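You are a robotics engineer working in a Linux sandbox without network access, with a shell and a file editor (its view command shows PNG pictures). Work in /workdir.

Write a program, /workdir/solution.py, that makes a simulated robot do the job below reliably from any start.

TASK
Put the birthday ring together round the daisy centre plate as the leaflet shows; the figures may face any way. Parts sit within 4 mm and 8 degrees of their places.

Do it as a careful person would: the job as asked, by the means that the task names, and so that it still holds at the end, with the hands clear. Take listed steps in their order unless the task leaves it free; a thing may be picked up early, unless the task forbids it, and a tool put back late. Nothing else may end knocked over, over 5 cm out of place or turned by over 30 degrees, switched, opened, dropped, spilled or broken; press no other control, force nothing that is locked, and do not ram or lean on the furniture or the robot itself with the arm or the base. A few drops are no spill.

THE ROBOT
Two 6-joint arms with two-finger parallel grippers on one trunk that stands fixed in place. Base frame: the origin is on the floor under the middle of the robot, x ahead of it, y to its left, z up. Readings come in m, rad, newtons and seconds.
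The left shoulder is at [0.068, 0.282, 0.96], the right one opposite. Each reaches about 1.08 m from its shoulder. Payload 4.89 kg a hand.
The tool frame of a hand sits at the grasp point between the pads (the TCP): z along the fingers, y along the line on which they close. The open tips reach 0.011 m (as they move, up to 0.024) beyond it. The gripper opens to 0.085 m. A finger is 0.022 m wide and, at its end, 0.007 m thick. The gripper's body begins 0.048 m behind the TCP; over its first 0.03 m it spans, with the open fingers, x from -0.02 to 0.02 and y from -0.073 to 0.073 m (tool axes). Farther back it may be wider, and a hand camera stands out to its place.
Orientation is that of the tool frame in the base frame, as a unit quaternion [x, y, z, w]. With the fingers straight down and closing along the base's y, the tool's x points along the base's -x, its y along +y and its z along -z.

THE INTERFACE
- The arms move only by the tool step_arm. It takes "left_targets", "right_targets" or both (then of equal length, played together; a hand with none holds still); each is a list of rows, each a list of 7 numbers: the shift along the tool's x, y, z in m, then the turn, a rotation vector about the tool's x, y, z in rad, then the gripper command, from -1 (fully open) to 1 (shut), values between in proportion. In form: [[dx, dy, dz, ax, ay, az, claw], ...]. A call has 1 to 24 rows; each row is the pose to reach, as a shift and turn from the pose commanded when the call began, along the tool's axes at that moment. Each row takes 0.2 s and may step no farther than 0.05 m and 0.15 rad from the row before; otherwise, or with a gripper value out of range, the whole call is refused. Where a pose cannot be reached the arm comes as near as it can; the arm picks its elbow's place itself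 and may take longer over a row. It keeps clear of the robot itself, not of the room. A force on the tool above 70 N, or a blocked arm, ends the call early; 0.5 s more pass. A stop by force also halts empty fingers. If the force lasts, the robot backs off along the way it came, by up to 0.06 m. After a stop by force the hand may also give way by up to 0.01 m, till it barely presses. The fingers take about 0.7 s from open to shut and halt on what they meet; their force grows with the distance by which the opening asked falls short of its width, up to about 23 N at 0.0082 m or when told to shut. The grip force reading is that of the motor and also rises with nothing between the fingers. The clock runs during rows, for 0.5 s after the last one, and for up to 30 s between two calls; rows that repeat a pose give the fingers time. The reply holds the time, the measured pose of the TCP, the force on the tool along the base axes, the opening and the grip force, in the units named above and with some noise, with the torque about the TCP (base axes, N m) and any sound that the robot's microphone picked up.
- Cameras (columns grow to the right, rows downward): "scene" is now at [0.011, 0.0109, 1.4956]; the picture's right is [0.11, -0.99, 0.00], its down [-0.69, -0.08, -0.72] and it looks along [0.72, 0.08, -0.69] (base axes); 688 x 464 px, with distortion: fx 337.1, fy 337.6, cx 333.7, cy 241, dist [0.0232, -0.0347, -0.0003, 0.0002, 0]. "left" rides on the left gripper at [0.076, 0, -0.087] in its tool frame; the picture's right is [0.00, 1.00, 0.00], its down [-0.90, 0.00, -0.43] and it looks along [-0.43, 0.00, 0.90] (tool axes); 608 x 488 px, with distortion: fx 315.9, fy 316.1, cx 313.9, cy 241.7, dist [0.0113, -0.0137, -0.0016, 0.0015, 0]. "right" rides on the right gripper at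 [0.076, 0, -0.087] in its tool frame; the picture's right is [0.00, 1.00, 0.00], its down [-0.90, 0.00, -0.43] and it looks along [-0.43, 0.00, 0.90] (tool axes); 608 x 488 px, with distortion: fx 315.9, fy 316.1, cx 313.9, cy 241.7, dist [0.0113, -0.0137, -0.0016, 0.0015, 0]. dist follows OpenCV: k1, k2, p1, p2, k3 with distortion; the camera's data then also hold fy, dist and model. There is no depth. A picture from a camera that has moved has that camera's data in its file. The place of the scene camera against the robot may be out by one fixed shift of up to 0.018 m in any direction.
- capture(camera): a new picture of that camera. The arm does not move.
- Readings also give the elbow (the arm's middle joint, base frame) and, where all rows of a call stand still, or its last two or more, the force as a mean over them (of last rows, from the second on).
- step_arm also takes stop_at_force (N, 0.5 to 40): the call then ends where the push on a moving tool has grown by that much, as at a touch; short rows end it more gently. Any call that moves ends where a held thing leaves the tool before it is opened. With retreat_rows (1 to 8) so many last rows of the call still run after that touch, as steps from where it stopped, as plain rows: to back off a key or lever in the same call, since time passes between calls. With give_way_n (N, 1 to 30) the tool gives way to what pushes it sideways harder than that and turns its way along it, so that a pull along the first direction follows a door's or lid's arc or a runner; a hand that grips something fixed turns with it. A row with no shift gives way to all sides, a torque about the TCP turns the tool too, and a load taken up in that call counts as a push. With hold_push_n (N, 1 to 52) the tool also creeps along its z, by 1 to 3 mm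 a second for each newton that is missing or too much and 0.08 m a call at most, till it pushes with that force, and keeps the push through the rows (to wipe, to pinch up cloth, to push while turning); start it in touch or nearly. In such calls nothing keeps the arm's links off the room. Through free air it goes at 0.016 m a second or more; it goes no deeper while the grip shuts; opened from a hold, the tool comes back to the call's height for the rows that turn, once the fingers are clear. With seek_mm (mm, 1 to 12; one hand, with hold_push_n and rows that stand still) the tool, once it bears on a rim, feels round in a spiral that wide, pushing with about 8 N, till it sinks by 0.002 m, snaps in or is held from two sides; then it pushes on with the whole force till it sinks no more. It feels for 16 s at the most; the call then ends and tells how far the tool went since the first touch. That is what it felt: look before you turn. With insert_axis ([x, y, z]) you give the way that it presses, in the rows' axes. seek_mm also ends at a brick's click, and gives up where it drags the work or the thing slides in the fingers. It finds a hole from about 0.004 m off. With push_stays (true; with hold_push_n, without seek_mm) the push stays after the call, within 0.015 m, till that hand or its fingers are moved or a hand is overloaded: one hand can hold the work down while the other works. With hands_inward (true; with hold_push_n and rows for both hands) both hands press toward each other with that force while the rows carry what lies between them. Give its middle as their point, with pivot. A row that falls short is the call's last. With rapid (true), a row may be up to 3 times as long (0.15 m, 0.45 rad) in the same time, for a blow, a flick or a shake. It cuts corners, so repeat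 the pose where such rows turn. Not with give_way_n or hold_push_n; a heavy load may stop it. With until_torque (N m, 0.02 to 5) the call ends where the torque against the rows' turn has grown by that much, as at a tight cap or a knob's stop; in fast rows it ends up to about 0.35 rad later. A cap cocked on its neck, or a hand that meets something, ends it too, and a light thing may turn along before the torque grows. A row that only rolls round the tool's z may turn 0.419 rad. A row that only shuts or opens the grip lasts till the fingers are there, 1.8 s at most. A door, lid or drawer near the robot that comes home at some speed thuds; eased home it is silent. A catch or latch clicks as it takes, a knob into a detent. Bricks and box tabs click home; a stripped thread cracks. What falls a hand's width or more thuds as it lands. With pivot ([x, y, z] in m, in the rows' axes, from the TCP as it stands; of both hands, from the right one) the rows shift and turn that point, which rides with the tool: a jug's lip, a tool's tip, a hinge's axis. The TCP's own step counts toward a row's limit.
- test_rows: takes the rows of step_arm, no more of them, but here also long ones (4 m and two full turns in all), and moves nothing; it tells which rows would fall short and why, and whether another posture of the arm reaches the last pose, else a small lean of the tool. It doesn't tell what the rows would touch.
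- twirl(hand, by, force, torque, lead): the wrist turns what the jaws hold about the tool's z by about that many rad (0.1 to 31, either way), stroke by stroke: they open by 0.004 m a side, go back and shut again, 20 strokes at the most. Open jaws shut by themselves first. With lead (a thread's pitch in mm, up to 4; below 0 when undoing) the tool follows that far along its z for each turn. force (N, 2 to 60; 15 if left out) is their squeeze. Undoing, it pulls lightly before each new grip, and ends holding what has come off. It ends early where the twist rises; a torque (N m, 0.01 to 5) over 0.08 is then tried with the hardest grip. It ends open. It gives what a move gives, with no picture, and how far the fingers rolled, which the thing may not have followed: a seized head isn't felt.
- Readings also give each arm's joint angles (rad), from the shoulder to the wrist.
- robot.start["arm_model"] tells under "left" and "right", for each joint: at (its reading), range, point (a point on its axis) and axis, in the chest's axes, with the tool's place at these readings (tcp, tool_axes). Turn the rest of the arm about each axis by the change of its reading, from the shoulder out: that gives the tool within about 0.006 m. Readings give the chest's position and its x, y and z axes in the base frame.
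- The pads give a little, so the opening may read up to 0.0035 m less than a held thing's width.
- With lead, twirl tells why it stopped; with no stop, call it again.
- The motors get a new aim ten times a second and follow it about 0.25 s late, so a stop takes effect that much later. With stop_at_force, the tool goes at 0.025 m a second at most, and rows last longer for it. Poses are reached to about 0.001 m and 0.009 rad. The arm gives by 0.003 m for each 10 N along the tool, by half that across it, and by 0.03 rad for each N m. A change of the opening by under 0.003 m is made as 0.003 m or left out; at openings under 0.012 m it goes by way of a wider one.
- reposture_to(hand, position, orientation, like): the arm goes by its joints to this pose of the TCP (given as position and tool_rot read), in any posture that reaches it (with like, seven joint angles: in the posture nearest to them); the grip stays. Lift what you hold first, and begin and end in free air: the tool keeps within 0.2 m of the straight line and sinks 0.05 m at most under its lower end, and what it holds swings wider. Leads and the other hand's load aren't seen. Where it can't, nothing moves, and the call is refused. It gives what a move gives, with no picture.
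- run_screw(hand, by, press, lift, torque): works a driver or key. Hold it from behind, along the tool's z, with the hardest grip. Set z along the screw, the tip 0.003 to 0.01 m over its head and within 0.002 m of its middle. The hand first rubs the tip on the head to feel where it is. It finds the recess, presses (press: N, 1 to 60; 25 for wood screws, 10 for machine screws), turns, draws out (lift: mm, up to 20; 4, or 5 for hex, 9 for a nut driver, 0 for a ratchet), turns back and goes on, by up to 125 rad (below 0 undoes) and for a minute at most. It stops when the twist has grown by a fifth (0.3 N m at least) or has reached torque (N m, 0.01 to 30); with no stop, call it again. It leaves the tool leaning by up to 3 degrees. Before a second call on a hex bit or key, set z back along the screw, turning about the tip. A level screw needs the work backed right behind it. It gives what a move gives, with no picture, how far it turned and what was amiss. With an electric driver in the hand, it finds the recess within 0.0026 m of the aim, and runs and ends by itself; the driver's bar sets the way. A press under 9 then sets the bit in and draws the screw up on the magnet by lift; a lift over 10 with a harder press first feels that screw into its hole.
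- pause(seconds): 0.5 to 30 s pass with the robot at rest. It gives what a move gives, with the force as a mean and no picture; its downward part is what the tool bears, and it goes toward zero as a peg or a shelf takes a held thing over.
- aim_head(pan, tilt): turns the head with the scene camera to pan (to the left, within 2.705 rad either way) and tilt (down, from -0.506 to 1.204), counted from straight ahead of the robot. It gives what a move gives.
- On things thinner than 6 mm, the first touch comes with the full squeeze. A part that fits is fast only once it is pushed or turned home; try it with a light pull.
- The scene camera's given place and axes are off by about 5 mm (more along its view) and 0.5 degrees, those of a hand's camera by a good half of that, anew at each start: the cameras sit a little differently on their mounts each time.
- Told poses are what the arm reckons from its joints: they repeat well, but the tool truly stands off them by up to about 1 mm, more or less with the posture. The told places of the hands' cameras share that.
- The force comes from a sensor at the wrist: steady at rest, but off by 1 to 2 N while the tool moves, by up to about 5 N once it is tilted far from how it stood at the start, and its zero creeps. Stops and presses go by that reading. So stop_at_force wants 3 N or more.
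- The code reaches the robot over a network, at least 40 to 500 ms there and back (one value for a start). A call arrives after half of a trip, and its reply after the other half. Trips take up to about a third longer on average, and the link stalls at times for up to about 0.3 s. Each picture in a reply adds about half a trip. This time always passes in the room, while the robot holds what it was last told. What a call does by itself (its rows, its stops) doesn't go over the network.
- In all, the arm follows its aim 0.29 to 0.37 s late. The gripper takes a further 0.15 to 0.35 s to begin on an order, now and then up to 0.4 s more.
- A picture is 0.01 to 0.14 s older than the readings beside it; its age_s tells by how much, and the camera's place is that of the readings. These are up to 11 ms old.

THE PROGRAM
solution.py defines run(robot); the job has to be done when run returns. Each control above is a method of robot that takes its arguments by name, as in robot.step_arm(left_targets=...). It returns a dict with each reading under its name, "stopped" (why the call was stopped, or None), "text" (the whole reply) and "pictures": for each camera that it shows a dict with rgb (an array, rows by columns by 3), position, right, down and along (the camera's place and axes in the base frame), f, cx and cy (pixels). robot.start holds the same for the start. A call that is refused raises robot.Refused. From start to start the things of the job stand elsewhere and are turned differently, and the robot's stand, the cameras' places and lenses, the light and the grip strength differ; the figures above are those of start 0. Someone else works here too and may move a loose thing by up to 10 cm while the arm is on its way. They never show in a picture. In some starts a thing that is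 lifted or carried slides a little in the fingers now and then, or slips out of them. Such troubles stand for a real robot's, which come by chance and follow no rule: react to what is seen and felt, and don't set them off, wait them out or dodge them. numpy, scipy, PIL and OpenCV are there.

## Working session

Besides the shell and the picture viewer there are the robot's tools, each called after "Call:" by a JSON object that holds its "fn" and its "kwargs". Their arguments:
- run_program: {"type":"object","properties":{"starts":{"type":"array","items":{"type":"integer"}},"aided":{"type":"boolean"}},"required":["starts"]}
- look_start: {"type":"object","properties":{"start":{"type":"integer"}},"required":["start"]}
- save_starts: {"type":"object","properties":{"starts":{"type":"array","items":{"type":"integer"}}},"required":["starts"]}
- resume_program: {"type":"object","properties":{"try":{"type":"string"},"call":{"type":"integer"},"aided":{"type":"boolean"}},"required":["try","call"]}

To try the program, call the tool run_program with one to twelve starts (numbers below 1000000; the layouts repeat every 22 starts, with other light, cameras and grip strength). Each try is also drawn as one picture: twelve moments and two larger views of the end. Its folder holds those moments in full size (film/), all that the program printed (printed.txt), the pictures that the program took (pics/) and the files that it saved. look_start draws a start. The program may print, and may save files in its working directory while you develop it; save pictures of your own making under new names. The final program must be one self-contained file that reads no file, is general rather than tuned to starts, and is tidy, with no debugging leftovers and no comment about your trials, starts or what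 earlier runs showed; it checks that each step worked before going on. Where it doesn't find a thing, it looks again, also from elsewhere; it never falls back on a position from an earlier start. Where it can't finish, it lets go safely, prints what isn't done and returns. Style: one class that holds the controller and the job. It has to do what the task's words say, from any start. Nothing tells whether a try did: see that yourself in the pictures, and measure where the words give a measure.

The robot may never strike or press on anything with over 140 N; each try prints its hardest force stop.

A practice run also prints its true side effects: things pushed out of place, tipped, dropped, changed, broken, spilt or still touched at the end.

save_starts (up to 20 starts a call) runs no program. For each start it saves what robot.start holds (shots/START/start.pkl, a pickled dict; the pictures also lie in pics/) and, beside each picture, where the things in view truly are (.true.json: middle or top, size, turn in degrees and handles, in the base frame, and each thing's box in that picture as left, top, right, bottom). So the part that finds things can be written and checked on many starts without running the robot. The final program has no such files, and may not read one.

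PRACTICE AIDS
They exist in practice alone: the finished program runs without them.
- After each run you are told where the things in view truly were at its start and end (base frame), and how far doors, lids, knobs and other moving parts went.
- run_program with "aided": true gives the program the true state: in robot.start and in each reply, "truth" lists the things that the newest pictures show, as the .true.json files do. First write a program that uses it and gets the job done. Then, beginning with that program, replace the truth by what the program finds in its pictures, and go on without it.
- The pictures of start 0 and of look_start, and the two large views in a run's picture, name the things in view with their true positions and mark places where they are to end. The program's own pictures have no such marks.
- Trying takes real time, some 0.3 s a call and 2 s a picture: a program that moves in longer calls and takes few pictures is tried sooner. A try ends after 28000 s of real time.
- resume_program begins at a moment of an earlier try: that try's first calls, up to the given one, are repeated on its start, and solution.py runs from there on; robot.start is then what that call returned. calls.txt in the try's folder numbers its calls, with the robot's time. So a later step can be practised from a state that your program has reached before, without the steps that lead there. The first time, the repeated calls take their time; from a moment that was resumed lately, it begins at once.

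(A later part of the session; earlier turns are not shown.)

```bash
cd /workdir; sed -n 900,1330p solution.py
```

```text
    centres, radii = zip(*balls)
    return Record(bearing=bearing, stretch=stretch[..., 0], centres=np.stack(centres, -2), radii=np.array(radii),
                  roll=np.arccos(np.clip(-(link * axes[..., 0]).sum(-1), -1, 1)))


def unwound(hand, stance):
    """The same stance with the yaw at which the wrist's last joint takes it up."""
    bearing = posture(hand, stance).bearing
    return np.r_[stance[:3], bearing + wrap(stance[3] - bearing), stance[4]]


def eased(path, step, angle_step):
    """Stances along a polygon that set off and arrive gently and keep within the given steps."""
    spans = np.diff(path, axis=0)
    rows = np.maximum(np.linalg.norm(spans[:, :3], axis=1) / step, np.linalg.norm(spans[:, 3:], axis=1) / angle_step)
    along = np.r_[0, np.cumsum(rows + 1e-9)]
    count = int(np.ceil(along[-1] + 1))
    speeds = np.minimum(np.minimum(np.arange(count), np.arange(count)[::-1]) + 0.5, 1)
    marks = np.cumsum(speeds) / speeds.sum() * along[-1]
    return np.array([np.interp(marks, along, column) for column in path.T]).T


# ------------------------------------------------------------------------------------- grips

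TILTS = np.radians([0, 8, -8, 15, -15, 22, -22, 29, -29, 35, -35, 41, -41])
YAWS = np.radians(np.arange(0, 360, 15))
# Costs of holding a piece so many degrees from its middle; at 8 the inner pad overhangs the notch.
PIECE_HOLDS = {0: 0.0, 8: 2.5, 16: 0.85, 30: 1.6}


def make_grip(centre, yaw, tilt, width, floor, cost=0.0, slack=0.004):
    """A hand's pose with the pads centred on a point and ending at the floor height.

    The fingers may close by the slack beyond the width and still hold the part as meant.
    """
    lean, rise = max(abs(tilt), 1e-6), centre[2] - floor
    back = -rise * np.tan(lean)
    ahead = min(rise / np.tan(lean), back + PAD_WIDTH / np.cos(lean))
    sign = 1 if tilt >= 0 else -1
    axes = tool_axes(np.array([0, 0, 0, yaw, tilt]))
    corner = centre - turn('z', yaw) @ (sign * (back + ahead) / 2, 0, rise)
    position = corner - axes @ (sign * PAD_WIDTH / 2, 0, finger_tip(width))
    return Record(position=position, axes=axes, width=width, centre=centre, cost=cost, slack=slack)


def upright_grips(kind):
    """Every way to hold an upright part that also leaves room for the fingers where it belongs."""
    if kind in RING_ORDER:
        holds = [((*(arc(RING_MIDDLE, angle, angle, 1)[0] - (RING_MIDDLE, 0)), RING_HEIGHT), angle + side * np.pi / 2,
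                  50.5, 10, cost) for degrees, cost in PIECE_HOLDS.items()
                 for angle in np.unique(np.radians([degrees, -degrees])) for side in (1, -1)]
    elif kind == 'plate':
        holds = [((*arc(72.2, angle, angle, 1)[0], 17), angle + side * np.pi / 2, 14.7, 10, 0)
                 for angle in np.arange(4) * np.pi / 2 for side in (1, -1)]
    elif SHAPES[kind].folds:
        holds = [((0, 0, 36), quarter * np.pi / 2, 32 if quarter % 2 else 8, 24.5, 4 * (quarter % 2))
                 for quarter in range(4)]
    else:
        height, width, floor = {'holder': (21, 15.6, 15.7), 'candle': (50, 12, 35), 'fir': (31, 27, 21)}[kind]
        holds = [((0, 0, height), yaw, width, floor, 0) for yaw in YAWS]
    return [make_grip(np.array(centre) * MM, yaw, tilt, width * MM, floor * MM, cost)
            for centre, yaw, width, floor, cost in holds for tilt in TILTS]


GRIPS = {kind: upright_grips(kind) for kind in SHAPES if kind != 'rack'}


def fallen_grips(thing, ways):
    """Grips, in the frame of a part that has fallen, for rows (centre, yaw, tilt, width, slack) in the base frame."""
    grips = [make_grip(centre, yaw, tilt, width, centre[2] - depth, cost, slack)
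             for centre, yaw, tilt, width, slack in ways for depth, cost in ((0.008, 0), (0.004, 2))]
    for grip in grips:
        grip.position, grip.centre = (np.array([grip.position, grip.centre]) - thing.position) @ thing.axes
        grip.axes = thing.axes.T @ grip.axes
    return grips


def square_grips(thing):
    """Ways to hold a fallen part square across its axis, from the side of its tip, so that it can be stood up."""
    shape, (yaw, _, spin) = thing.shape, attitude(thing)
    if shape.folds:
        holds = [(37 * MM, np.ptp(shape.points[:, 0]) if abs(np.sin(spin)) > 0.5 else 8 * MM)]
    else:
        heights = {'holder': [13.5], 'fir': [31], 'candle': [50, 40, 30]}[thing.kind]
        holds = [(z * MM, 2 * shape.radius) for z in heights]
    ways = [(in_base(thing, z * UP), yaw + (side > 0) * np.pi, side * tilt, width, min(0.007, width / 2))
            for z, width in holds for side in (1, -1) for tilt in np.radians(np.arange(0, 57, 8))]
    return fallen_grips(thing, ways)


def loose_grips(thing):
    """Ways to pinch a small part from any side; the wider the pinch, the more it may swing round in the fingers."""
    ways = []
    for yaw in YAWS:
        across = turn('z', yaw)[:, 1]
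        extent = (in_base(thing, thing.shape.points) - middle(thing)) @ across
        centre = middle(thing) + across * (extent.max() + extent.min()) / 2
        width = np.ceil(np.ptp(extent) / 0.004) * 0.004
        ways += [(centre, yaw, tilt, width, width - 0.005) for tilt in np.radians([0, 15, -15, 29, -29, 41, -41])
                 if width <= FULL_OPENING - 2 * FINGER_GAP]
    grips = fallen_grips(thing, ways)
    narrowest = min(grip.width for grip in grips)
    for grip in grips:
        grip.cost += 200 * (grip.width - narrowest)
    return grips


def propped_grips(piece):
    """Ways to pinch a piece that leans on something by the edges of its two curved sides."""
    ways = []
    for angle in np.radians([0, 16, -16]):
        centre = in_base(piece, level(arc(RING_MIDDLE, angle, angle, 1) - (RING_MIDDLE, 0), RING_HEIGHT / 2)[0])
        yaw = heading(piece.axes @ turn('z', angle + np.pi / 2))
        ways += [(centre + lift * UP, yaw + half_turn, tilt, 0.056, 0.01)
                 for lift in (0, 0.004) for half_turn in (0, np.pi) for tilt in TILTS]
    return fallen_grips(piece, ways)


def grips_on(thing):
    return square_grips(thing) if is_small(thing) and not is_upright(thing) else GRIPS[thing.kind]


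def next_rest(thing):
    """Axes of the attitude, next on the way to upright, in which a fallen part lies still on the table."""
    _, lean, spin = attitude(thing)
    rest = np.radians({'holder': 64.5, 'fir': 79.5, 'candle': 90}.get(thing.kind, 97))
    return leaning(0, rest, spin) if lean > rest + 0.2 else np.eye(3)


def hooks_at(bearing):
    """Ways to set the finger tips behind a piece, at this bearing from its centre of mass."""
    centre = (turn('z', bearing)[:, 0] * (57 if np.cos(bearing) > 0 else 44) + (-7, 0, RING_HEIGHT)) * MM
    return [make_grip(centre, bearing + yaw, tilt, 0.0, 0.006)
            for yaw in np.radians(np.arange(-60, 61, 15)) for tilt in TILTS[TILTS > 0]]


def grip_stance(thing, grip):
    return stance_of(in_base(thing, grip.position), thing.axes @ grip.axes)


# ------------------------------------------------------------------------------------- planning

LEAST_ROOM = 0.003          # between the robot and anything else
CLUTTER_HEIGHT = 0.024      # taken for whatever lies on the table and is no part of the kit


def make_field(things, table):
    """What stands on the table, as distances to the cells that reach each height."""
    heights = np.maximum(height_map(things, table.z), table.clutter * np.float32(CLUTTER_HEIGHT))
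    levels = np.unique(heights[heights > 0])
    return Record(table=table, top=heights.max(), levels=[(z, distance_to(heights >= z)) for z in levels])


def room_around(field, points, radii):
    """Free room round balls; heights are known better than places and count threefold."""
    table = field.table
    height = points[..., 2] - radii - table.z
    past_left = points[..., 1] + radii - table.left
    door_handle = np.maximum(np.maximum(0.015 - past_left, points[..., 0] - radii - table.front - 0.02), height - 0.31)
    room = np.minimum(np.minimum(3 * height, 0.065 - past_left), door_handle)
    for leaflet in table.leaflets:
        ahead, aside, above = np.moveaxis((points - leaflet.position) @ leaflet.axes, -1, 0)
        outside = np.maximum((LEAFLET_LEAN * above - ahead) * 0.92, np.abs(aside) - LEAFLET_WIDTH / 2 - 0.005)
        room = np.minimum(room, np.maximum(outside, above - LEAFLET_HEIGHT) - radii - 0.008)
    low = height < field.top + 0.005
    cells = np.clip(cells_of(points[low]), 0, (len(MAP_Y) - 1, len(MAP_X) - 1))
    height, radii, least = height[low], np.broadcast_to(radii, low.shape)[low], room[low]
    for z, distance in field.levels:
        beside = sample(distance, cells) - CELL / 2 - radii
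        least = np.minimum(least, np.hypot(np.maximum(beside, 0), 3 * np.maximum(height - z, 0)))
    room[low] = least
    return room


def cloud_room(field, points, stances):
    """The least room that points which ride with the tool have in each stance."""
    clouds = (points @ np.swapaxes(tool_axes(batch), 1, 2) + batch[:, None, :3]
              for batch in np.array_split(stances, len(stances) // 200 + 1))
    return np.concatenate([room_around(field, cloud, 0.0).min(1) for cloud in clouds])


def stance_room(field, hand, stances, opening):
    """The least room that arm and hand have in each stance."""
    arm = posture(hand, stances)
    arm_room = room_around(field, arm.centres, arm.radii).min(1)
    return np.minimum(cloud_room(field, hand_points(opening), stances), arm_room)


def stance_costs(field, hand, stances, widths):
    """How awkward each stance is, with the way straight up from it; infinite where it is impossible."""
    rows = np.concatenate([stances, np.broadcast_to(widths, stances.shape[:-1])[..., None]], -1).reshape(-1, 6)
    rows[:, 3] = wrap(rows[:, 3])
    rows, inverse = np.unique(np.round(rows, 4), axis=0, return_inverse=True)
    arm, lifted = posture(hand, rows[:, :5]), posture(hand, raised(rows[:, :5], 0.105))
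    stretch = np.maximum(arm.stretch, lifted.stretch)
    possible = (stretch < MOST_STRETCH) & (np.maximum(arm.roll, np.abs(wrap(rows[:, 3] - arm.bearing))) < MOST_ROLL)
    possible &= np.abs(rows[:, 4]) < MOST_TILT
    room = np.zeros(len(rows))
    for width in np.unique(rows[possible, 5]):
        group = possible & (rows[:, 5] == width)
        room[group] = stance_room(field, hand, rows[group, :5], width + 2 * FINGER_GAP)
    costs = (3 * np.maximum((0.012 - room) / 0.009, 0) ** 2 + 2 * np.maximum((stretch - 0.78) / 0.029, 0) ** 2
             + 0.1 * arm.roll + 0.5 * (rows[:, 4] / 0.3) ** 2)
    return np.where(room >= LEAST_ROOM, costs, np.inf)[inverse].reshape(stances.shape[:-1])


def grip_costs(field, hand, poses, grips):
    """The cost of each grip (columns) on a part in each of the poses (rows)."""
    origins, axes = np.array([pose.position for pose in poses]), np.array([pose.axes for pose in poses])
    positions = np.einsum('pij,gj->pgi', axes, [grip.position for grip in grips]) + origins[:, None]
    turned = axes[:, None] @ np.array([grip.axes for grip in grips])
    costs = stance_costs(field, hand, stance_of(positions, turned), np.array([grip.width for grip in grips]))
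    return np.where(np.abs(turned[..., 2, 1]) < 0.25, costs + 100 * turned[..., 2, 1] ** 2, np.inf)


def all_turns(kind, place, axes=np.eye(3)):
    """A part resting at one place, in every turn about the vertical that is tried."""
    return [resting(kind, place, turned @ axes) for turned in turn('z', YAWS)]


def footprint_room(distance, pose):
    """The least value of a distance map under a part."""
    shape = pose.shape
    points = np.vstack([shape.points, shape.edges[:, :3], shape.patches[shape.colour].probes])
    return sample(distance, cells_of(in_base(pose, points))).min()


def cheapest_apart(points, costs, apart, most):
    """Indices of the cheapest points, none nearer to an earlier one than given."""
    chosen, costs = [], costs.copy()
    while len(chosen) < most and np.isfinite(costs).any():
        chosen.append(costs.argmin())
        costs[np.linalg.norm(points - points[chosen[-1]], axis=1) < apart] = np.inf
    return chosen


def cheapest(moves):
    return min(moves, key=lambda move: move.cost)


def grip_of(load):
    """The grip in which a load is held."""
    return Record(position=-load.position @ load.axes, axes=load.axes.T, width=load.width, cost=0.0)


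# ------------------------------------------------------------------------------------- the job

# What the kit holds, in the order in which it is sought.
KIT = {'rack': 1, 'plate': 1, **dict.fromkeys(RING_ORDER, 1), 'holder': 4, 'fir': 1, 'heart': 1, 'ladybird': 1,
       'daisy': 1, 'candle': 4}
PARK = {'left': np.array([0.42, 0.3, 1.02, 0, 0]), 'right': np.array([0.42, -0.4, 1.02, 0, 0])}
HUB = {'left': (0.62, 0.08), 'right': (0.62, -0.12)}
SURVEY = {
    'left': [(0.715, 0.27, 1.04, 0, 0), (0.85, 0.27, 1.01, 0, 0.2), (0.8, 0.245, 0.975, -1.57, 0),
             (0.9, 0.07, 0.99, 0, 0.3), (0.88, 0.2, 0.94, 2.5, -0.15), (0.78, 0.215, 0.995, 1.57, 0.25),
             (0.7, 0.14, 0.99, 0, -0.4)],
    'right': [(0.715, -0.15, 1.04, 0, 0), (0.85, -0.15, 1.01, 0, 0.2), (0.8, -0.225, 0.975, 1.57, 0),
              (0.72, -0.06, 0.99, 0, -0.4), (0.76, -0.045, 0.995, -1.57, 0.25), (0.86, -0.145, 0.94, -2.3, -0.15)],
}
LIKELY, SURE = 0.54, 0.7    # marks of a finding
INLAND = 0.13       # from the table's edges, where there is a choice of where to raise or set down a small part
EASY = 4.0          # cost up to which a part is carried straight to its place
MOST_SETBACKS = 8   # in a row, with no part gained
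MOST_DETOURS = 8    # moves in a row that put no part in


class RingBuilder:
    """Drives the robot through the job. A step that fails raises RuntimeError, and a new survey follows."""

    def __init__(self, robot):
        self.robot = robot
        self.reading = dict(robot.start)
        self.claw = {hand: -1.0 for hand in HANDS}
        self.mount = {hand: np.zeros(6) for hand in HANDS}
        self.calibrated = False
        self.table = Record(z=0.74, front=0.6, left=0.55, leaflets=[], clutter=np.zeros(MAP.shape[:2], bool))
        self.things = []
        self.load = None
        self.handled = None
        self.surveys = 0
        self.random = np.random.default_rng(0)

    # --------------------------------------------------------------------------------- moving

    def pose(self, hand):
        axes = Rotation.from_quat(self.reading[hand + '_tool_rot']).as_matrix()
        return np.array(self.reading[hand + '_position']), axes

    def stance(self, hand):
        return unwound(hand, stance_of(*self.pose(hand)))

    def follow(self, hand, stances, **options):
        """Play the stances as rows; returns why the arm stopped early, if it did."""
        position, axes = self.pose(hand)
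        for rows in np.array_split(stances, int(np.ceil(len(stances) / 20))):
            turns = Rotation.from_matrix(axes.T @ tool_axes(rows)).as_rotvec()
            targets = np.c_[(rows[:, :3] - position) @ axes, turns, np.full(len(rows), self.claw[hand])]
            self.reading.update(self.robot.step_arm(**{hand + '_targets': targets.tolist()}, **options))
            self.track_load()
            if self.reading['stopped']:
                return self.reading['stopped']
            position, axes = rows[-1, :3], tool_axes(rows[-1])
        return None

    def glide(self, hand, path):
        """Go through free air along the stances, and check that the hand arrived."""
        rows = eased(np.vstack([self.stance(hand), path]), 0.032 if self.load else 0.045, 0.12)
        stopped = self.follow(hand, np.vstack([rows, rows[-1]]))
        if stopped or np.linalg.norm(self.pose(hand)[0] - rows[-1, :3]) > 0.015:
            raise RuntimeError(f'the {hand} hand did not arrive: {stopped or "out of reach"}')

    def feel_down(self, hand, stance, step):
        """Go gently to the stance or to a touch; returns by how much the hand stayed above it."""
        self.follow(hand, eased(np.array([self.stance(hand), unwound(hand, stance)]), step, 0.05), stop_at_force=5)
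        return self.pose(hand)[0][2] - stance[2]

    def set_opening(self, hand, opening):
        self.claw[hand] = claw_for(opening)
        self.reading.update(self.robot.step_arm(**{hand + '_targets': [[0.0] * 6 + [self.claw[hand]]] * 2}))

    def track_load(self):
        """Keep the held part's pose up to date, and notice when it is gone."""
        if self.load:
            load = self.load
            position, axes = self.pose(load.hand)
            load.thing.position, load.thing.axes = position + axes @ load.position, axes @ load.axes
            if self.reading[load.hand + '_opening'] < load.width - min(0.006, load.width / 2):
                self.load = None
                raise RuntimeError(f'the {load.thing.kind} slipped out of the fingers')

    def standing(self, *apart):
        """The known things but for the held one and those named."""
        apart = (*apart, self.load.thing) if self.load else apart
        return [thing for thing in self.things if not any(thing is other for other in apart)]

    def aloft(self, stances, height):
        """The stances, raised if need be so that the hand and its load clear this height over the table."""
        points = hand_points(0.0)
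        if self.load:
            points = np.vstack([points, in_base(self.load, self.load.thing.shape.points)])
        lowest = stances[:, 2] + (tool_axes(stances)[:, 2] @ points.T).min(1)
        return raised(stances, np.maximum(self.table.z + height + 0.015 - lowest, 0))

    def passable(self, hand, stances, field):
        """Which stances are within reach and leave room for the hand and its load."""
        fine = posture(hand, stances).stretch < MOST_STRETCH
        fine &= stance_room(field, hand, stances, self.reading[hand + '_opening']) >= LEAST_ROOM
        if self.load:
            fine &= cloud_room(field, in_base(self.load, self.load.thing.shape.points[::4]), stances) >= LEAST_ROOM
        return fine

    def travel(self, hand, goal, opening=None):
        """Go up, across and down to the stance, drawn in toward the robot where reach or room ask for it."""
        if goal is not PARK[hand]:
            self.park(HANDS[1 - HANDS.index(hand)])
        field = make_field(self.standing(), self.table)
        here, goal = self.stance(hand), unwound(hand, goal)
        line = self.aloft(np.linspace(*self.aloft(np.array([here, goal]), field.top), 17), field.top)
        if line[0, 2] > here[2] + 2 * MM:
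            self.glide(hand, line[:1])
        if opening is not None:
            self.claw[hand] = claw_for(opening)
        inward = np.c_[HUB[hand] - line[:, :2], np.zeros((len(line), 3))]
        shares = np.linspace(0, 1, 21)
        fine = self.passable(hand, (line[:, None] + shares[:, None] * inward[:, None]).reshape(-1, 5), field)
        needed = np.where(fine.reshape(len(line), -1), shares, 1).min(1)
        needed[[0, -1]] = 0
        pull = ndimage.maximum_filter1d(needed, 5) + 0.03 * (needed.max() > 0)
        self.glide(hand, np.vstack([(line + pull[:, None] * inward)[1:-1], line[-1]]))
        if line[-1, 2] > goal[2] + MM:
            self.glide(hand, [goal])

    def park(self, hand):
        if np.linalg.norm(self.pose(hand)[0] - PARK[hand][:3]) > 0.03:
            self.travel(hand, PARK[hand], FULL_OPENING)

    # --------------------------------------------------------------------------------- seeing

    def look(self, hand):
        self.reading.update(self.robot.capture(camera=hand))
        self.track_load()
        return self.make_view(hand, self.reading['pictures'][hand], self.reading)

    def make_view(self, hand, picture, reading):
        left, _, right = np.linalg.svd(np.c_[picture['right'], picture['down'], picture['along']])
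        view = Record(hand=hand, told_position=np.array(picture['position']), told_axes=left @ right,
                      focal=np.array([picture['f'], picture.get('fy', picture['f'])]),
                      centre=np.array([picture['cx'], picture['cy']]), distortion=picture.get('dist', np.zeros(5)),
                      tool_position=np.array(reading[hand + '_position']), opening=reading[hand + '_opening'],
                      tool_axes=Rotation.from_quat(reading[hand + '_tool_rot']).as_matrix(),
                      rgb=brightened(picture['rgb']), nudge=np.zeros(3), likeness={})
        self.aim(view)
        self.balance(view)
        return view

    def aim(self, view):
        """Set the view's place from the camera's calibration, and mask the gripper out of it."""
        mount = self.mount[view.hand]
        view.position = view.told_position + view.told_axes @ mount[:3] + view.nudge
        view.axes = view.told_axes @ Rotation.from_rotvec(mount[3:]).as_matrix()
        view.map_pixels = {}
        gripper = [cloud @ view.tool_axes.T + view.tool_position + view.nudge
                   for cloud in (*finger_clouds(view.opening), PALM)]
        view.free = (~silhouette(view, gripper, 5 if self.calibrated else 25)).astype(np.float32)

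    def balance(self, view):
        """Work out hue, saturation and brightness against the table's grey, and where the picture is burnt out."""
        smooth = cv2.GaussianBlur(view.rgb, (0, 0), 0.7) + 1
        pixels = project(view, grid(np.arange(0.62, 0.98, 0.012), np.arange(-0.34, 0.5, 0.012), [self.table.z]))
        colours = sample(smooth, pixels[sample(view.free, pixels) > 0.99])
        tints = np.log(colours[:, ::2] / colours[:, 1:2])
        grey = (np.abs(tints).max(1) < 0.3) & (colours.max(1) < 250) & (colours.min(1) > 60)
        alike = np.linalg.norm(tints[grey, None] - tints[grey], axis=-1) < 0.04
        reference = np.median(colours[grey][alike[alike.sum(1).argmax()]], 0) if grey.any() else np.full(3, 170.0)
        balanced = np.minimum(smooth / reference, 256 / reference.max()).astype(np.float32)
        hue, saturation, value = cv2.split(cv2.cvtColor(balanced, cv2.COLOR_RGB2HSV))
        bare = ((saturation < 0.1) & (value > 0.4)) * view.free
        local = (cv2.blur(value * bare, (51, 51)) + 0.02) / (cv2.blur(bare, (51, 51)) + 0.02)
        view.hsv = np.where(hue > 290, hue - 360, hue), saturation, value / local
        view.burnt = np.clip((smooth.max(-1) - 246) / 6, 0, 1)
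        view.telling = 1 - 0.7 * view.burnt * (saturation < 0.08)

    def candidates(self, kind, views, allowed, most):
        """Likely upright poses of a kind of part, by its colour."""
        shape = SHAPES[kind]
        seen = colour_map(views, shape.colour, self.table.z + shape.level)
        inside = section(shape, np.eye(3), shape.level, int(shape.radius / CELL) + 6)
        return [make_thing(kind, (*place, self.table.z), turn('z', angle))
                for place, angle in match_section(seen, allowed, inside, shape.folds, shape.radius, most)]

    def calibrate(self, views, anchors):
```

```bash
cd /workdir; sed -n 1330,1700p solution.py
```

```text
    def calibrate(self, views, anchors):
        """Adjust the table's height, the cameras' mounts and the anchors' poses until the views agree."""
        spread = np.r_[0.02, np.tile([0.005] * 3 + [0.008] * 3, 2), np.tile([0.02, 0.02, 0.2], len(anchors)),
                       np.full(3 * len(views), 0.25 * MM)]
        so_far = np.zeros(len(spread))
        for search, window in ((0.014, 3.0), (0.005, 2.5), (0, 2.0), (0, 1.5), (0, 1.5)):
            rows, offsets = [np.zeros((0, len(spread)))], [[]]
            for v, view in enumerate(views):
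                for a, anchor in enumerate(anchors):
                    scan = scan_edges(anchor, view, anchors[:a] + anchors[a + 1:], 22 if search else 3)
                    if len(scan.points) < 40:
                        continue
                    slopes = motion_slopes(scan, anchor.position)
                    guess = best_motion(scan, slopes, trial_motions(anchor.shape, search, 4 * search))
                    offset, found = nearest_edges(scan, slopes @ guess, window)
                    row = np.zeros((len(offset), len(spread)))
                    mount, pose, nudge = 1 + 6 * HANDS.index(view.hand), 13 + 3 * a, 13 + 3 * (len(anchors) + v)
                    row[:, 0] = slopes[:, 2]
                    row[:, mount:mount + 6] = -motion_slopes(scan, view.position) @ np.kron(np.eye(2), view.told_axes)
                    row[:, pose:pose + 3] = slopes[:, [0, 1, 5]]
                    row[:, nudge:nudge + 3] = -scan.slope
                    rows.append(row[found])
                    offsets.append(offset[found])
            step = solve(np.vstack(rows), np.concatenate(offsets), spread, so_far)
            so_far += step
            self.table.z += step[0]
            self.mount = {hand: self.mount[hand] + step[1 + 6 * i:7 + 6 * i] for i, hand in enumerate(HANDS)}
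            self.calibrated |= not search
            poses, nudges = np.split(step[13:].reshape(-1, 3), [len(anchors)])
            for anchor, (x, y, angle) in zip(anchors, poses):
                displace(anchor, np.array([x, y, step[0], 0, 0, angle]))
            for view, nudge in zip(views, nudges):
                view.nudge += nudge
                self.aim(view)

    def examine(self, guess, views, others, turns=(0,)):
        """Fit an upright guess, in the best of the given turns, to the nearest views that show it."""
        showing = views_of(guess, views, others, 5)
        trials = [make_thing(guess.kind, guess.position, turn('z', angle) @ guess.axes) for angle in turns]
        for trial in trials if showing else ():
            motions = trial_motions(trial.shape, 0.005, 0.4 if is_small(trial) else 0.08)
            mark_fit(trial, showing, others, (0.003, 0.003, 0.001, 0, 0, 0.2), motions)
        return surest(trials)[0]

    def settle(self, guess):
        """The guess, upright on the table or, if it is small and within the rack, on its top or in a hole."""
        foot = np.array([*guess.position[:2], self.table.z])
        for rack in self.of_kind('rack') if is_small(guess) else ():
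            local = (foot + 5 * MM * UP - rack.position) @ rack.axes
            if depth_outside(rack.shape.solids, local[None]).min() < 0:
                in_hole = np.linalg.norm(RACK_HOLES * MM - local[:2], axis=1).min() < 0.007
                foot[2] += RACK_FLOOR * MM if in_hole else rack.shape.height
        return make_thing(guess.kind, foot, turn('z', heading(guess.axes)))

    def adopt(self, trials, before=None):
        """Add the best trials to the known things; a small part that was not there before has to be sure."""
        for trial in surest(trials):
            new = before is not None and not any(
                thing.kind == trial.kind and thing is not self.handled and is_upright(thing)
                and np.linalg.norm(thing.position - trial.position) < 0.004 for thing in before)
            if (trial.kind in self.unseen() and trial.mark > (SURE if new and is_small(trial) else LIKELY)
                    and not any(clash(trial, thing) for thing in self.things)):
                self.things.append(trial)

    def seek(self, kind, views, before):
        """Find the upright parts of a kind: in the ring, where they were before, by their colour, or in the rack."""
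        later = list(KIT)[list(KIT).index(kind) + 1:]
        others = self.things + [thing for thing in before if thing.kind in later and thing is not self.handled
                                and (thing.host or not is_small(thing))]
        folds = SHAPES[kind].folds
        turns = np.arange(4) * np.pi / 2 / folds if folds and kind not in ('rack', *RING_ORDER) else (0,)
        for host in self.hosts(kind):
            for frame in quarter_turns(host) if kind in RING_ORDER else [host]:
                trial = self.examine(seat(kind, frame), views, others, turns)
                trial.host = host
                if sits(trial, frame):
                    self.adopt([trial], before)
        if kind not in self.unseen():
            return []
        missing = KIT[kind] - len(self.of_kind(kind))
        vacant = distance_to(height_map(self.standing(*self.of_kind('rack')), self.table.z) > 0) > 0.005
        guesses = [thing for thing in before if thing.kind == kind and not thing.host and is_upright(thing)]
        guesses += self.candidates(kind, views, table_top(self.table) & vacant, missing + 14)
        if kind == 'candle':
            guesses += [make_thing(kind, hole, np.eye(3)) for rack in self.of_kind('rack')
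                        for hole in in_base(rack, level(RACK_HOLES, RACK_FLOOR))]
        trials = []
        for guess in guesses:
            if not any(trial.mark > SURE and clash(guess, trial) for trial in trials):
                trials.append(self.examine(self.settle(guess), views, others, (0,) if guess.mark else turns))
            if sum(trial.mark > SURE for trial in trials) >= missing:
                break
        self.adopt(trials, before)
        return surest(trials)[:missing + 2]

    def search(self, guess, views):
        """The best pose, in any attitude, of a part near the guess."""
        kind, showing = guess.kind, views_of(guess, views, self.things, 6)
        trials = [make_thing(kind, guess.position, guess.axes)]
        if not showing:
            return trials[0]
        if is_small(guess):
            supports = height_map([thing for thing in self.things if not is_small(thing)], self.table.z)
            poses = search_poses(kind, middle(guess)[:2], showing, self.table.z, supports, 8)
            trials += [self.settle(guess), *poses]
            trials += [make_thing(kind, 2 * middle(pose) - pose.position, pose.axes * (1, -1, -1))
                       for pose in poses[:2] if pose.axes[2, 2] < 0.6]
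            spread, rounds = np.array([0.002] * 3 + [0.15] * 3), ((1, 10), (0, 1))
        else:
            trials += propped_poses(guess, self.table.z)
            spread = np.array([0.01, 0.01, 0.016, 0.2, 0.2, 0.1])
            rounds = ((1, 25), (0.5, 8), (0.5, 4), (0.3, 2), (0.15, 1), (0, 1))
        inland = distance_to(~table_top(self.table))
        for scale, kept in rounds:
            for trial in trials:
                motions = self.random.uniform(-scale, scale, (1 + int(2000 * scale), 6)) * spread
                mark_fit(trial, showing, self.things, spread, np.vstack([np.zeros(6), motions]))
                on_table = sample(inland, cells_of(middle(trial))) > 0.006
                trial.mark *= on_table and not any(clash(trial, thing) for thing in self.things)
            trials = surest(trials)[:kept]
        return trials[0]

    def leads(self, kind, views, hints):
        """Guesses at where a missing part has got to: the hints, patches of its colour, and round where it was held."""
        yield from hints
        shape, held = SHAPES[kind], self.handled
        if not is_small(make_thing(kind, np.zeros(3), np.eye(3))):
            yield from self.candidates(kind, views, table_top(self.table), 2)
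            return
        spots = list(colour_spots(views, shape.colour, self.table, 24))
        if held and held.kind == kind:
            spots[8:8] = middle(held)[:2] + 1.7 * SEARCH_REACH * grid([0, -1, 1], [0, -1, 1])
        for spot in spots:
            if not any(np.linalg.norm(middle(thing)[:2] - spot) < 0.008 for thing in self.things if is_small(thing)):
                yield make_thing(kind, (*spot, self.table.z + 0.012), np.eye(3))

    def look_round(self, thing):
        """Close views of the thing's place, from sides as different as the arms can take up."""
        stances = grid([0], [0], [0], YAWS[::2], [-0.3, 0, 0.25, 0.5])
        stances[:, :3] = middle(thing) - (0.08 + thing.shape.radius) * tool_axes(stances)[..., 2]
        stances = self.aloft(stances, 0.09)
        sides = unit(stances[:, :3] + tool_axes(stances) @ CAMERA - middle(thing))
        field = make_field(self.things, self.table)
        costs = [stance_costs(field, hand, stances, FULL_OPENING - 2 * FINGER_GAP)
                 + 3 * (SIDE[hand] * thing.position[1] < 0) for hand in HANDS]
        views = []
        for index in sorted(cheapest_apart(np.vstack([sides, sides]), np.concatenate(costs), 0.45, 4)):
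            hand = HANDS[index // len(stances)]
            self.travel(hand, stances[index % len(stances)], FULL_OPENING)
            views.append(self.look(hand))
        return views

    def hunt(self, kind, views, hints):
        """Find a part that may have fallen: first in the views at hand, then for certain from close by."""
        trials = []
        for guess in self.leads(kind, views, hints):
            trials.append(self.search(guess, views))
            if trials[-1].mark > SURE:
                break
        places = np.reshape([middle(trial) for trial in trials], (-1, 3))
        doubts = np.array([-trial.mark if trial.mark > 0.15 else np.inf for trial in trials])
        findings = []
        for index in cheapest_apart(places, doubts, 0.02, 3):
            findings.append(self.search(trials[index], views + self.look_round(trials[index])))
            if findings[-1].mark > SURE:
                break
        for thing in surest(findings):
            if thing.mark > LIKELY:
                if is_small(thing):
                    centre = middle(thing)
                    thing.axes = turn('z', heading(thing.axes)) if is_upright(thing) else leaning(*attitude(thing))
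                    thing.position += centre - middle(thing)
                    thing.host = next((host for host in self.vacancies(kind) if sits(thing, host)), None)
                self.things.append(thing)
                return True
        return False

    def take_stock(self, views):
        """Find the table and every part anew."""
        table, before, self.things = self.table, self.things, []
        if not self.calibrated:
            work_area = (MAP[..., 0] > 0.55) & (MAP[..., 0] < 1.12) & (MAP[..., 1] > -0.45)
            before = [anchor for kind in ('rack', 'plate', *RING_ORDER)
                      for anchor in self.candidates(kind, views, work_area, 1)]
            self.calibrate(views, before)
            table.front, table.left, table.leaflets = find_table(views, table.z)
        near_misses = [trial for kind in KIT for trial in self.seek(kind, views, before) if trial.mark > 0.4]
        for kind in self.unseen():
            while kind in self.unseen():
                hints = [thing for thing in near_misses + before if thing.kind == kind and not any(
                    np.linalg.norm(middle(other) - middle(thing)) < 0.008 for other in self.of_kind(kind))]
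                if not self.hunt(kind, views, [hint if hint.host else self.settle(hint) for hint in hints]):
                    break
        self.read_ring()
        if not self.unseen():
            self.note_clutter(views)

    def note_clutter(self, views):
        """Map what else lies on the table."""
        table = self.table
        clouds = [in_base(thing, cloud) for thing in self.things for cloud in thing.shape.corners]
        for view in views:
            view.free = view.free * ~silhouette(view, clouds, 3)
        stray = (colour_map(views, 'tinted', table.z) > 0.6) & table_top(table)
        stray &= distance_to(height_map(self.things, table.z) > 0) > 0.008
        table.clutter = ndimage.binary_opening(stray, np.ones((4, 4)))

    def survey(self):
        """Look over the table with both hands, each time from somewhat different places, until all is found."""
        for _ in range(3):
            views = []
            for hand in HANDS:
                for stance in SURVEY[hand]:
                    shift = self.random.uniform(-1, 1, 5) * (0.025, 0.04, 0, 0.25, 0) - (0.025, 0, 0, 0, 0)
                    self.travel(hand, stance + shift * (self.surveys > 0), FULL_OPENING)
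                    views.append(self.look(hand))
            self.surveys += 1
            self.take_stock(views)
            if not self.unseen():
                return

    def unseen(self):
        return [kind for kind, count in KIT.items() if len(self.of_kind(kind)) < count]

    def confirm(self, thing, view, reach):
        """Fit a known thing to a close view, within the reach of its place; False if the view does not bear it out."""
        trial, others = make_thing(thing.kind, thing.position, thing.axes), [t for t in self.things if t is not thing]
        motions = trial_motions(thing.shape, reach, 0.2 if is_small(thing) else 0.06)
        share, count = fit_edges(trial, [view], others, (0.003, 0.003, 0.0004, 0, 0, 0.1), motions)
        if count < 20 or share < (0.45 if colour_share(trial, [view], others) > 0.3 else 0.75):
            return False
        thing.position, thing.axes = trial.position, trial.axes
        return True

    # --------------------------------------------------------------------------------- the ring

    def of_kind(self, kind):
        return [thing for thing in self.things if thing.kind == kind]

    def hosts(self, kind):
        """The parts of the ring, as far as it is built, that take a part of this kind."""
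        return [thing for thing in self.things
                if thing.kind in TAKEN_BY.get(kind, ()) and (thing.host or thing.kind == 'plate')]

    def vacancies(self, kind):
        return [host for host in self.hosts(kind) if not any(thing.host is host for thing in self.of_kind(kind))]

    def loose(self):
        return [thing for thing in self.standing() if not thing.host and thing.kind not in ('plate', 'rack')]

    def read_ring(self):
        """Turn the plate's frame so that its x points at the yellow piece's place, and note the pieces that are in."""
        pieces = [thing for thing in self.things if thing.kind in RING_ORDER]
        for plate in self.of_kind('plate'):
            plate.axes = max(quarter_turns(plate), key=lambda frame: sum(sits(piece, frame) for piece in pieces)).axes
            for piece in pieces:
                piece.host = plate if sits(piece, plate) else None

    def is_in(self, kind):
        return sum(bool(thing.host) for thing in self.of_kind(kind)) == KIT[kind]

    def next_step(self):
        """The kinds of part in the leaflet's first step that is not done."""
        for kinds in STEPS:
            open_kinds = [kind for kind in kinds if not self.is_in(kind)]
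            if open_kinds:
                return open_kinds
        return []

    # --------------------------------------------------------------------------------- choosing

    def plan(self, thing, starts, goals, host=None, absent=(), grips=None):
        """The cheapest hand and grip to move the part, for each pair of a start and a goal."""
        at_start = make_field(self.standing(thing, *absent), self.table)
        at_goal = make_field(self.standing(thing, host, *absent), self.table) if host else at_start
        if self.load:
            hands, grips, taking = [self.load.hand], [grip_of(self.load)], np.zeros((1, len(starts), 1))
        else:
            hands, grips = HANDS, grips or grips_on(starts[0])
            taking = np.array([grip_costs(at_start, hand, starts, grips) for hand in hands])
            taking += [grip.cost for grip in grips]
            usable = np.flatnonzero(np.isfinite(taking).any((0, 1))).tolist() or [0]
            grips, taking = [grips[i] for i in usable], taking[..., usable]
        costs = taking[:, :, None] + np.array([grip_costs(at_goal, hand, goals, grips) for hand in hands])[:, None]
        costs = np.moveaxis(costs, 0, 2).reshape(len(starts), len(goals), -1)
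        return [[Record(thing=thing, goal=goal, host=host, cost=row[best], hand=hands[best // len(grips)],
                        grip=grips[best % len(grips)])
                 for goal, row, best in zip(goals, block, block.argmin(1))] for block in costs]

    def goals(self, kind, host):
        place = seat(kind, host)
        return [place] if kind in RING_ORDER else all_turns(kind, place.position)

    def direct(self, thing, host, absent=()):
        return cheapest(self.plan(thing, [thing], self.goals(thing.kind, host), host, absent)[0])

    def free_places(self, thing, axes=np.eye(3), clear_of=()):
        """Lists of poses at free places, away from the ring and the given poses; the handiest place comes first."""
        taken = (height_map(self.standing(thing), self.table.z) > 0) | self.table.clutter
        if clear_of:
            taken |= distance_to(height_map(clear_of, self.table.z) > 0) < 0.04
        for plate in self.of_kind('plate'):
            taken |= np.linalg.norm(MAP - plate.position[:2], axis=-1) < RING_OUTER * MM + 0.012
        room = distance_to(taken | ~table_top(self.table))
        cells, spare = MAP[::4, ::4].reshape(-1, 2), room[::4, ::4].ravel()
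        small = is_small(thing)
        costs = (np.linalg.norm(cells - (0.76, 0.05), axis=1) + 0.4 * np.linalg.norm(cells - thing.position[:2], axis=1)
                 - 5 * np.minimum(spare, 0.05 if small and is_upright(thing) else 0.08))
        costs += 3 * small * np.maximum(INLAND - inland_map(self.table)[::4, ::4].ravel(), 0)
        costs[spare < (0.028 if small else 0.04)] = np.inf
        for cell in cells[cheapest_apart(cells, costs, 0.04 if small else 0.02, 30)]:
            poses = [pose for pose in all_turns(thing.kind, (*cell, self.table.z), axes)
                     if footprint_room(room, pose) > 0.008]
            if poses:
                yield poses

    def detour(self, thing, host, absent=(), places=None, grips=None):
        """The best move to a free place from which the part can go on: to its host, or to a lesser lean."""
        best = Record(cost=np.inf)
        if not self.load and not np.isfinite(self.plan(thing, [thing], [thing], None, absent, grips)[0][0].cost):
            return best
        for tried, poses in enumerate(places or self.free_places(thing)):
            moves = self.plan(thing, [thing], poses, None, absent, grips)[0]
            still_lying = is_small(thing) and not is_upright(poses[0])
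            if (host or still_lying and not self.load) and np.isfinite(cheapest(moves).cost):
                goals = (self.goals(thing.kind, host) if host
                         else next(self.free_places(thing, next_rest(poses[0])), poses))
                for move, onward in zip(moves, self.plan(thing, poses, goals, host, absent)):
                    move.cost = 2.5 + 0.3 * move.cost + cheapest(onward).cost
            best = cheapest([best, *moves])
            if best.cost < 3 + (0.3 if is_upright(thing) else 2) * tried:
                break
        return best

    def put_aside(self, thing, clear_of=(), absent=()):
        """A move to a free place, where the part is to stand or, if it cannot yet, to lie handier."""
        ways = [(np.eye(3), None)]
        if is_small(thing):
            ways += [] if is_upright(thing) else [(next_rest(thing), None), (thing.axes, None)]
            ways += [(thing.axes, loose_grips(thing))]
        elif thing.kind in RING_ORDER and not is_upright(thing):
            ways += [(thing.axes, propped_grips(thing))]
        for axes, grips in ways:
            move = self.detour(thing, None, absent, self.free_places(thing, axes, clear_of), grips)
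            if np.isfinite(move.cost):
                break
        return move

    def in_the_way(self, thing, poses):
        """Loose things that lie where the part is to go."""
        distance = distance_to(height_map(poses, self.table.z) > 0)
        return [other for other in self.loose() if other is not thing and footprint_room(distance, other) < 0.007]

    def along_table(self, thing, goal, hooks=None):
        """The move that draws the part along the table to the goal, or one that clears its way."""
        way = [make_thing(thing.kind, place, thing.axes) for place in np.linspace(thing.position, goal.position, 4)[1:]]
        fixed = [other for other in self.standing(thing) if other.host or other.kind in ('plate', 'rack')]
        if footprint_room(distance_to(height_map(fixed, self.table.z) > 0), goal) < 0.004:
            return Record(cost=np.inf)
        for blocker in self.in_the_way(thing, way):
            return self.put_aside(blocker, way)
        return self.plan(thing, [thing], [goal], grips=hooks)[0][0]

    def draw_nearer(self, piece):
        """A move that brings a piece within reach of a grip, or nearer to that."""
        moves = [Record(cost=np.inf)]
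        for bearing in np.radians([0, 24, -24, 180, 156, 204]):
            behind = piece.axes @ turn('z', bearing)[:, 0]
            for length in (0.04, 0.08) if behind[0] > 0.5 else ():
                goal = make_thing(piece.kind, piece.position - length * behind, piece.axes)
                moves.append(self.along_table(piece, goal, hooks_at(bearing)))
```

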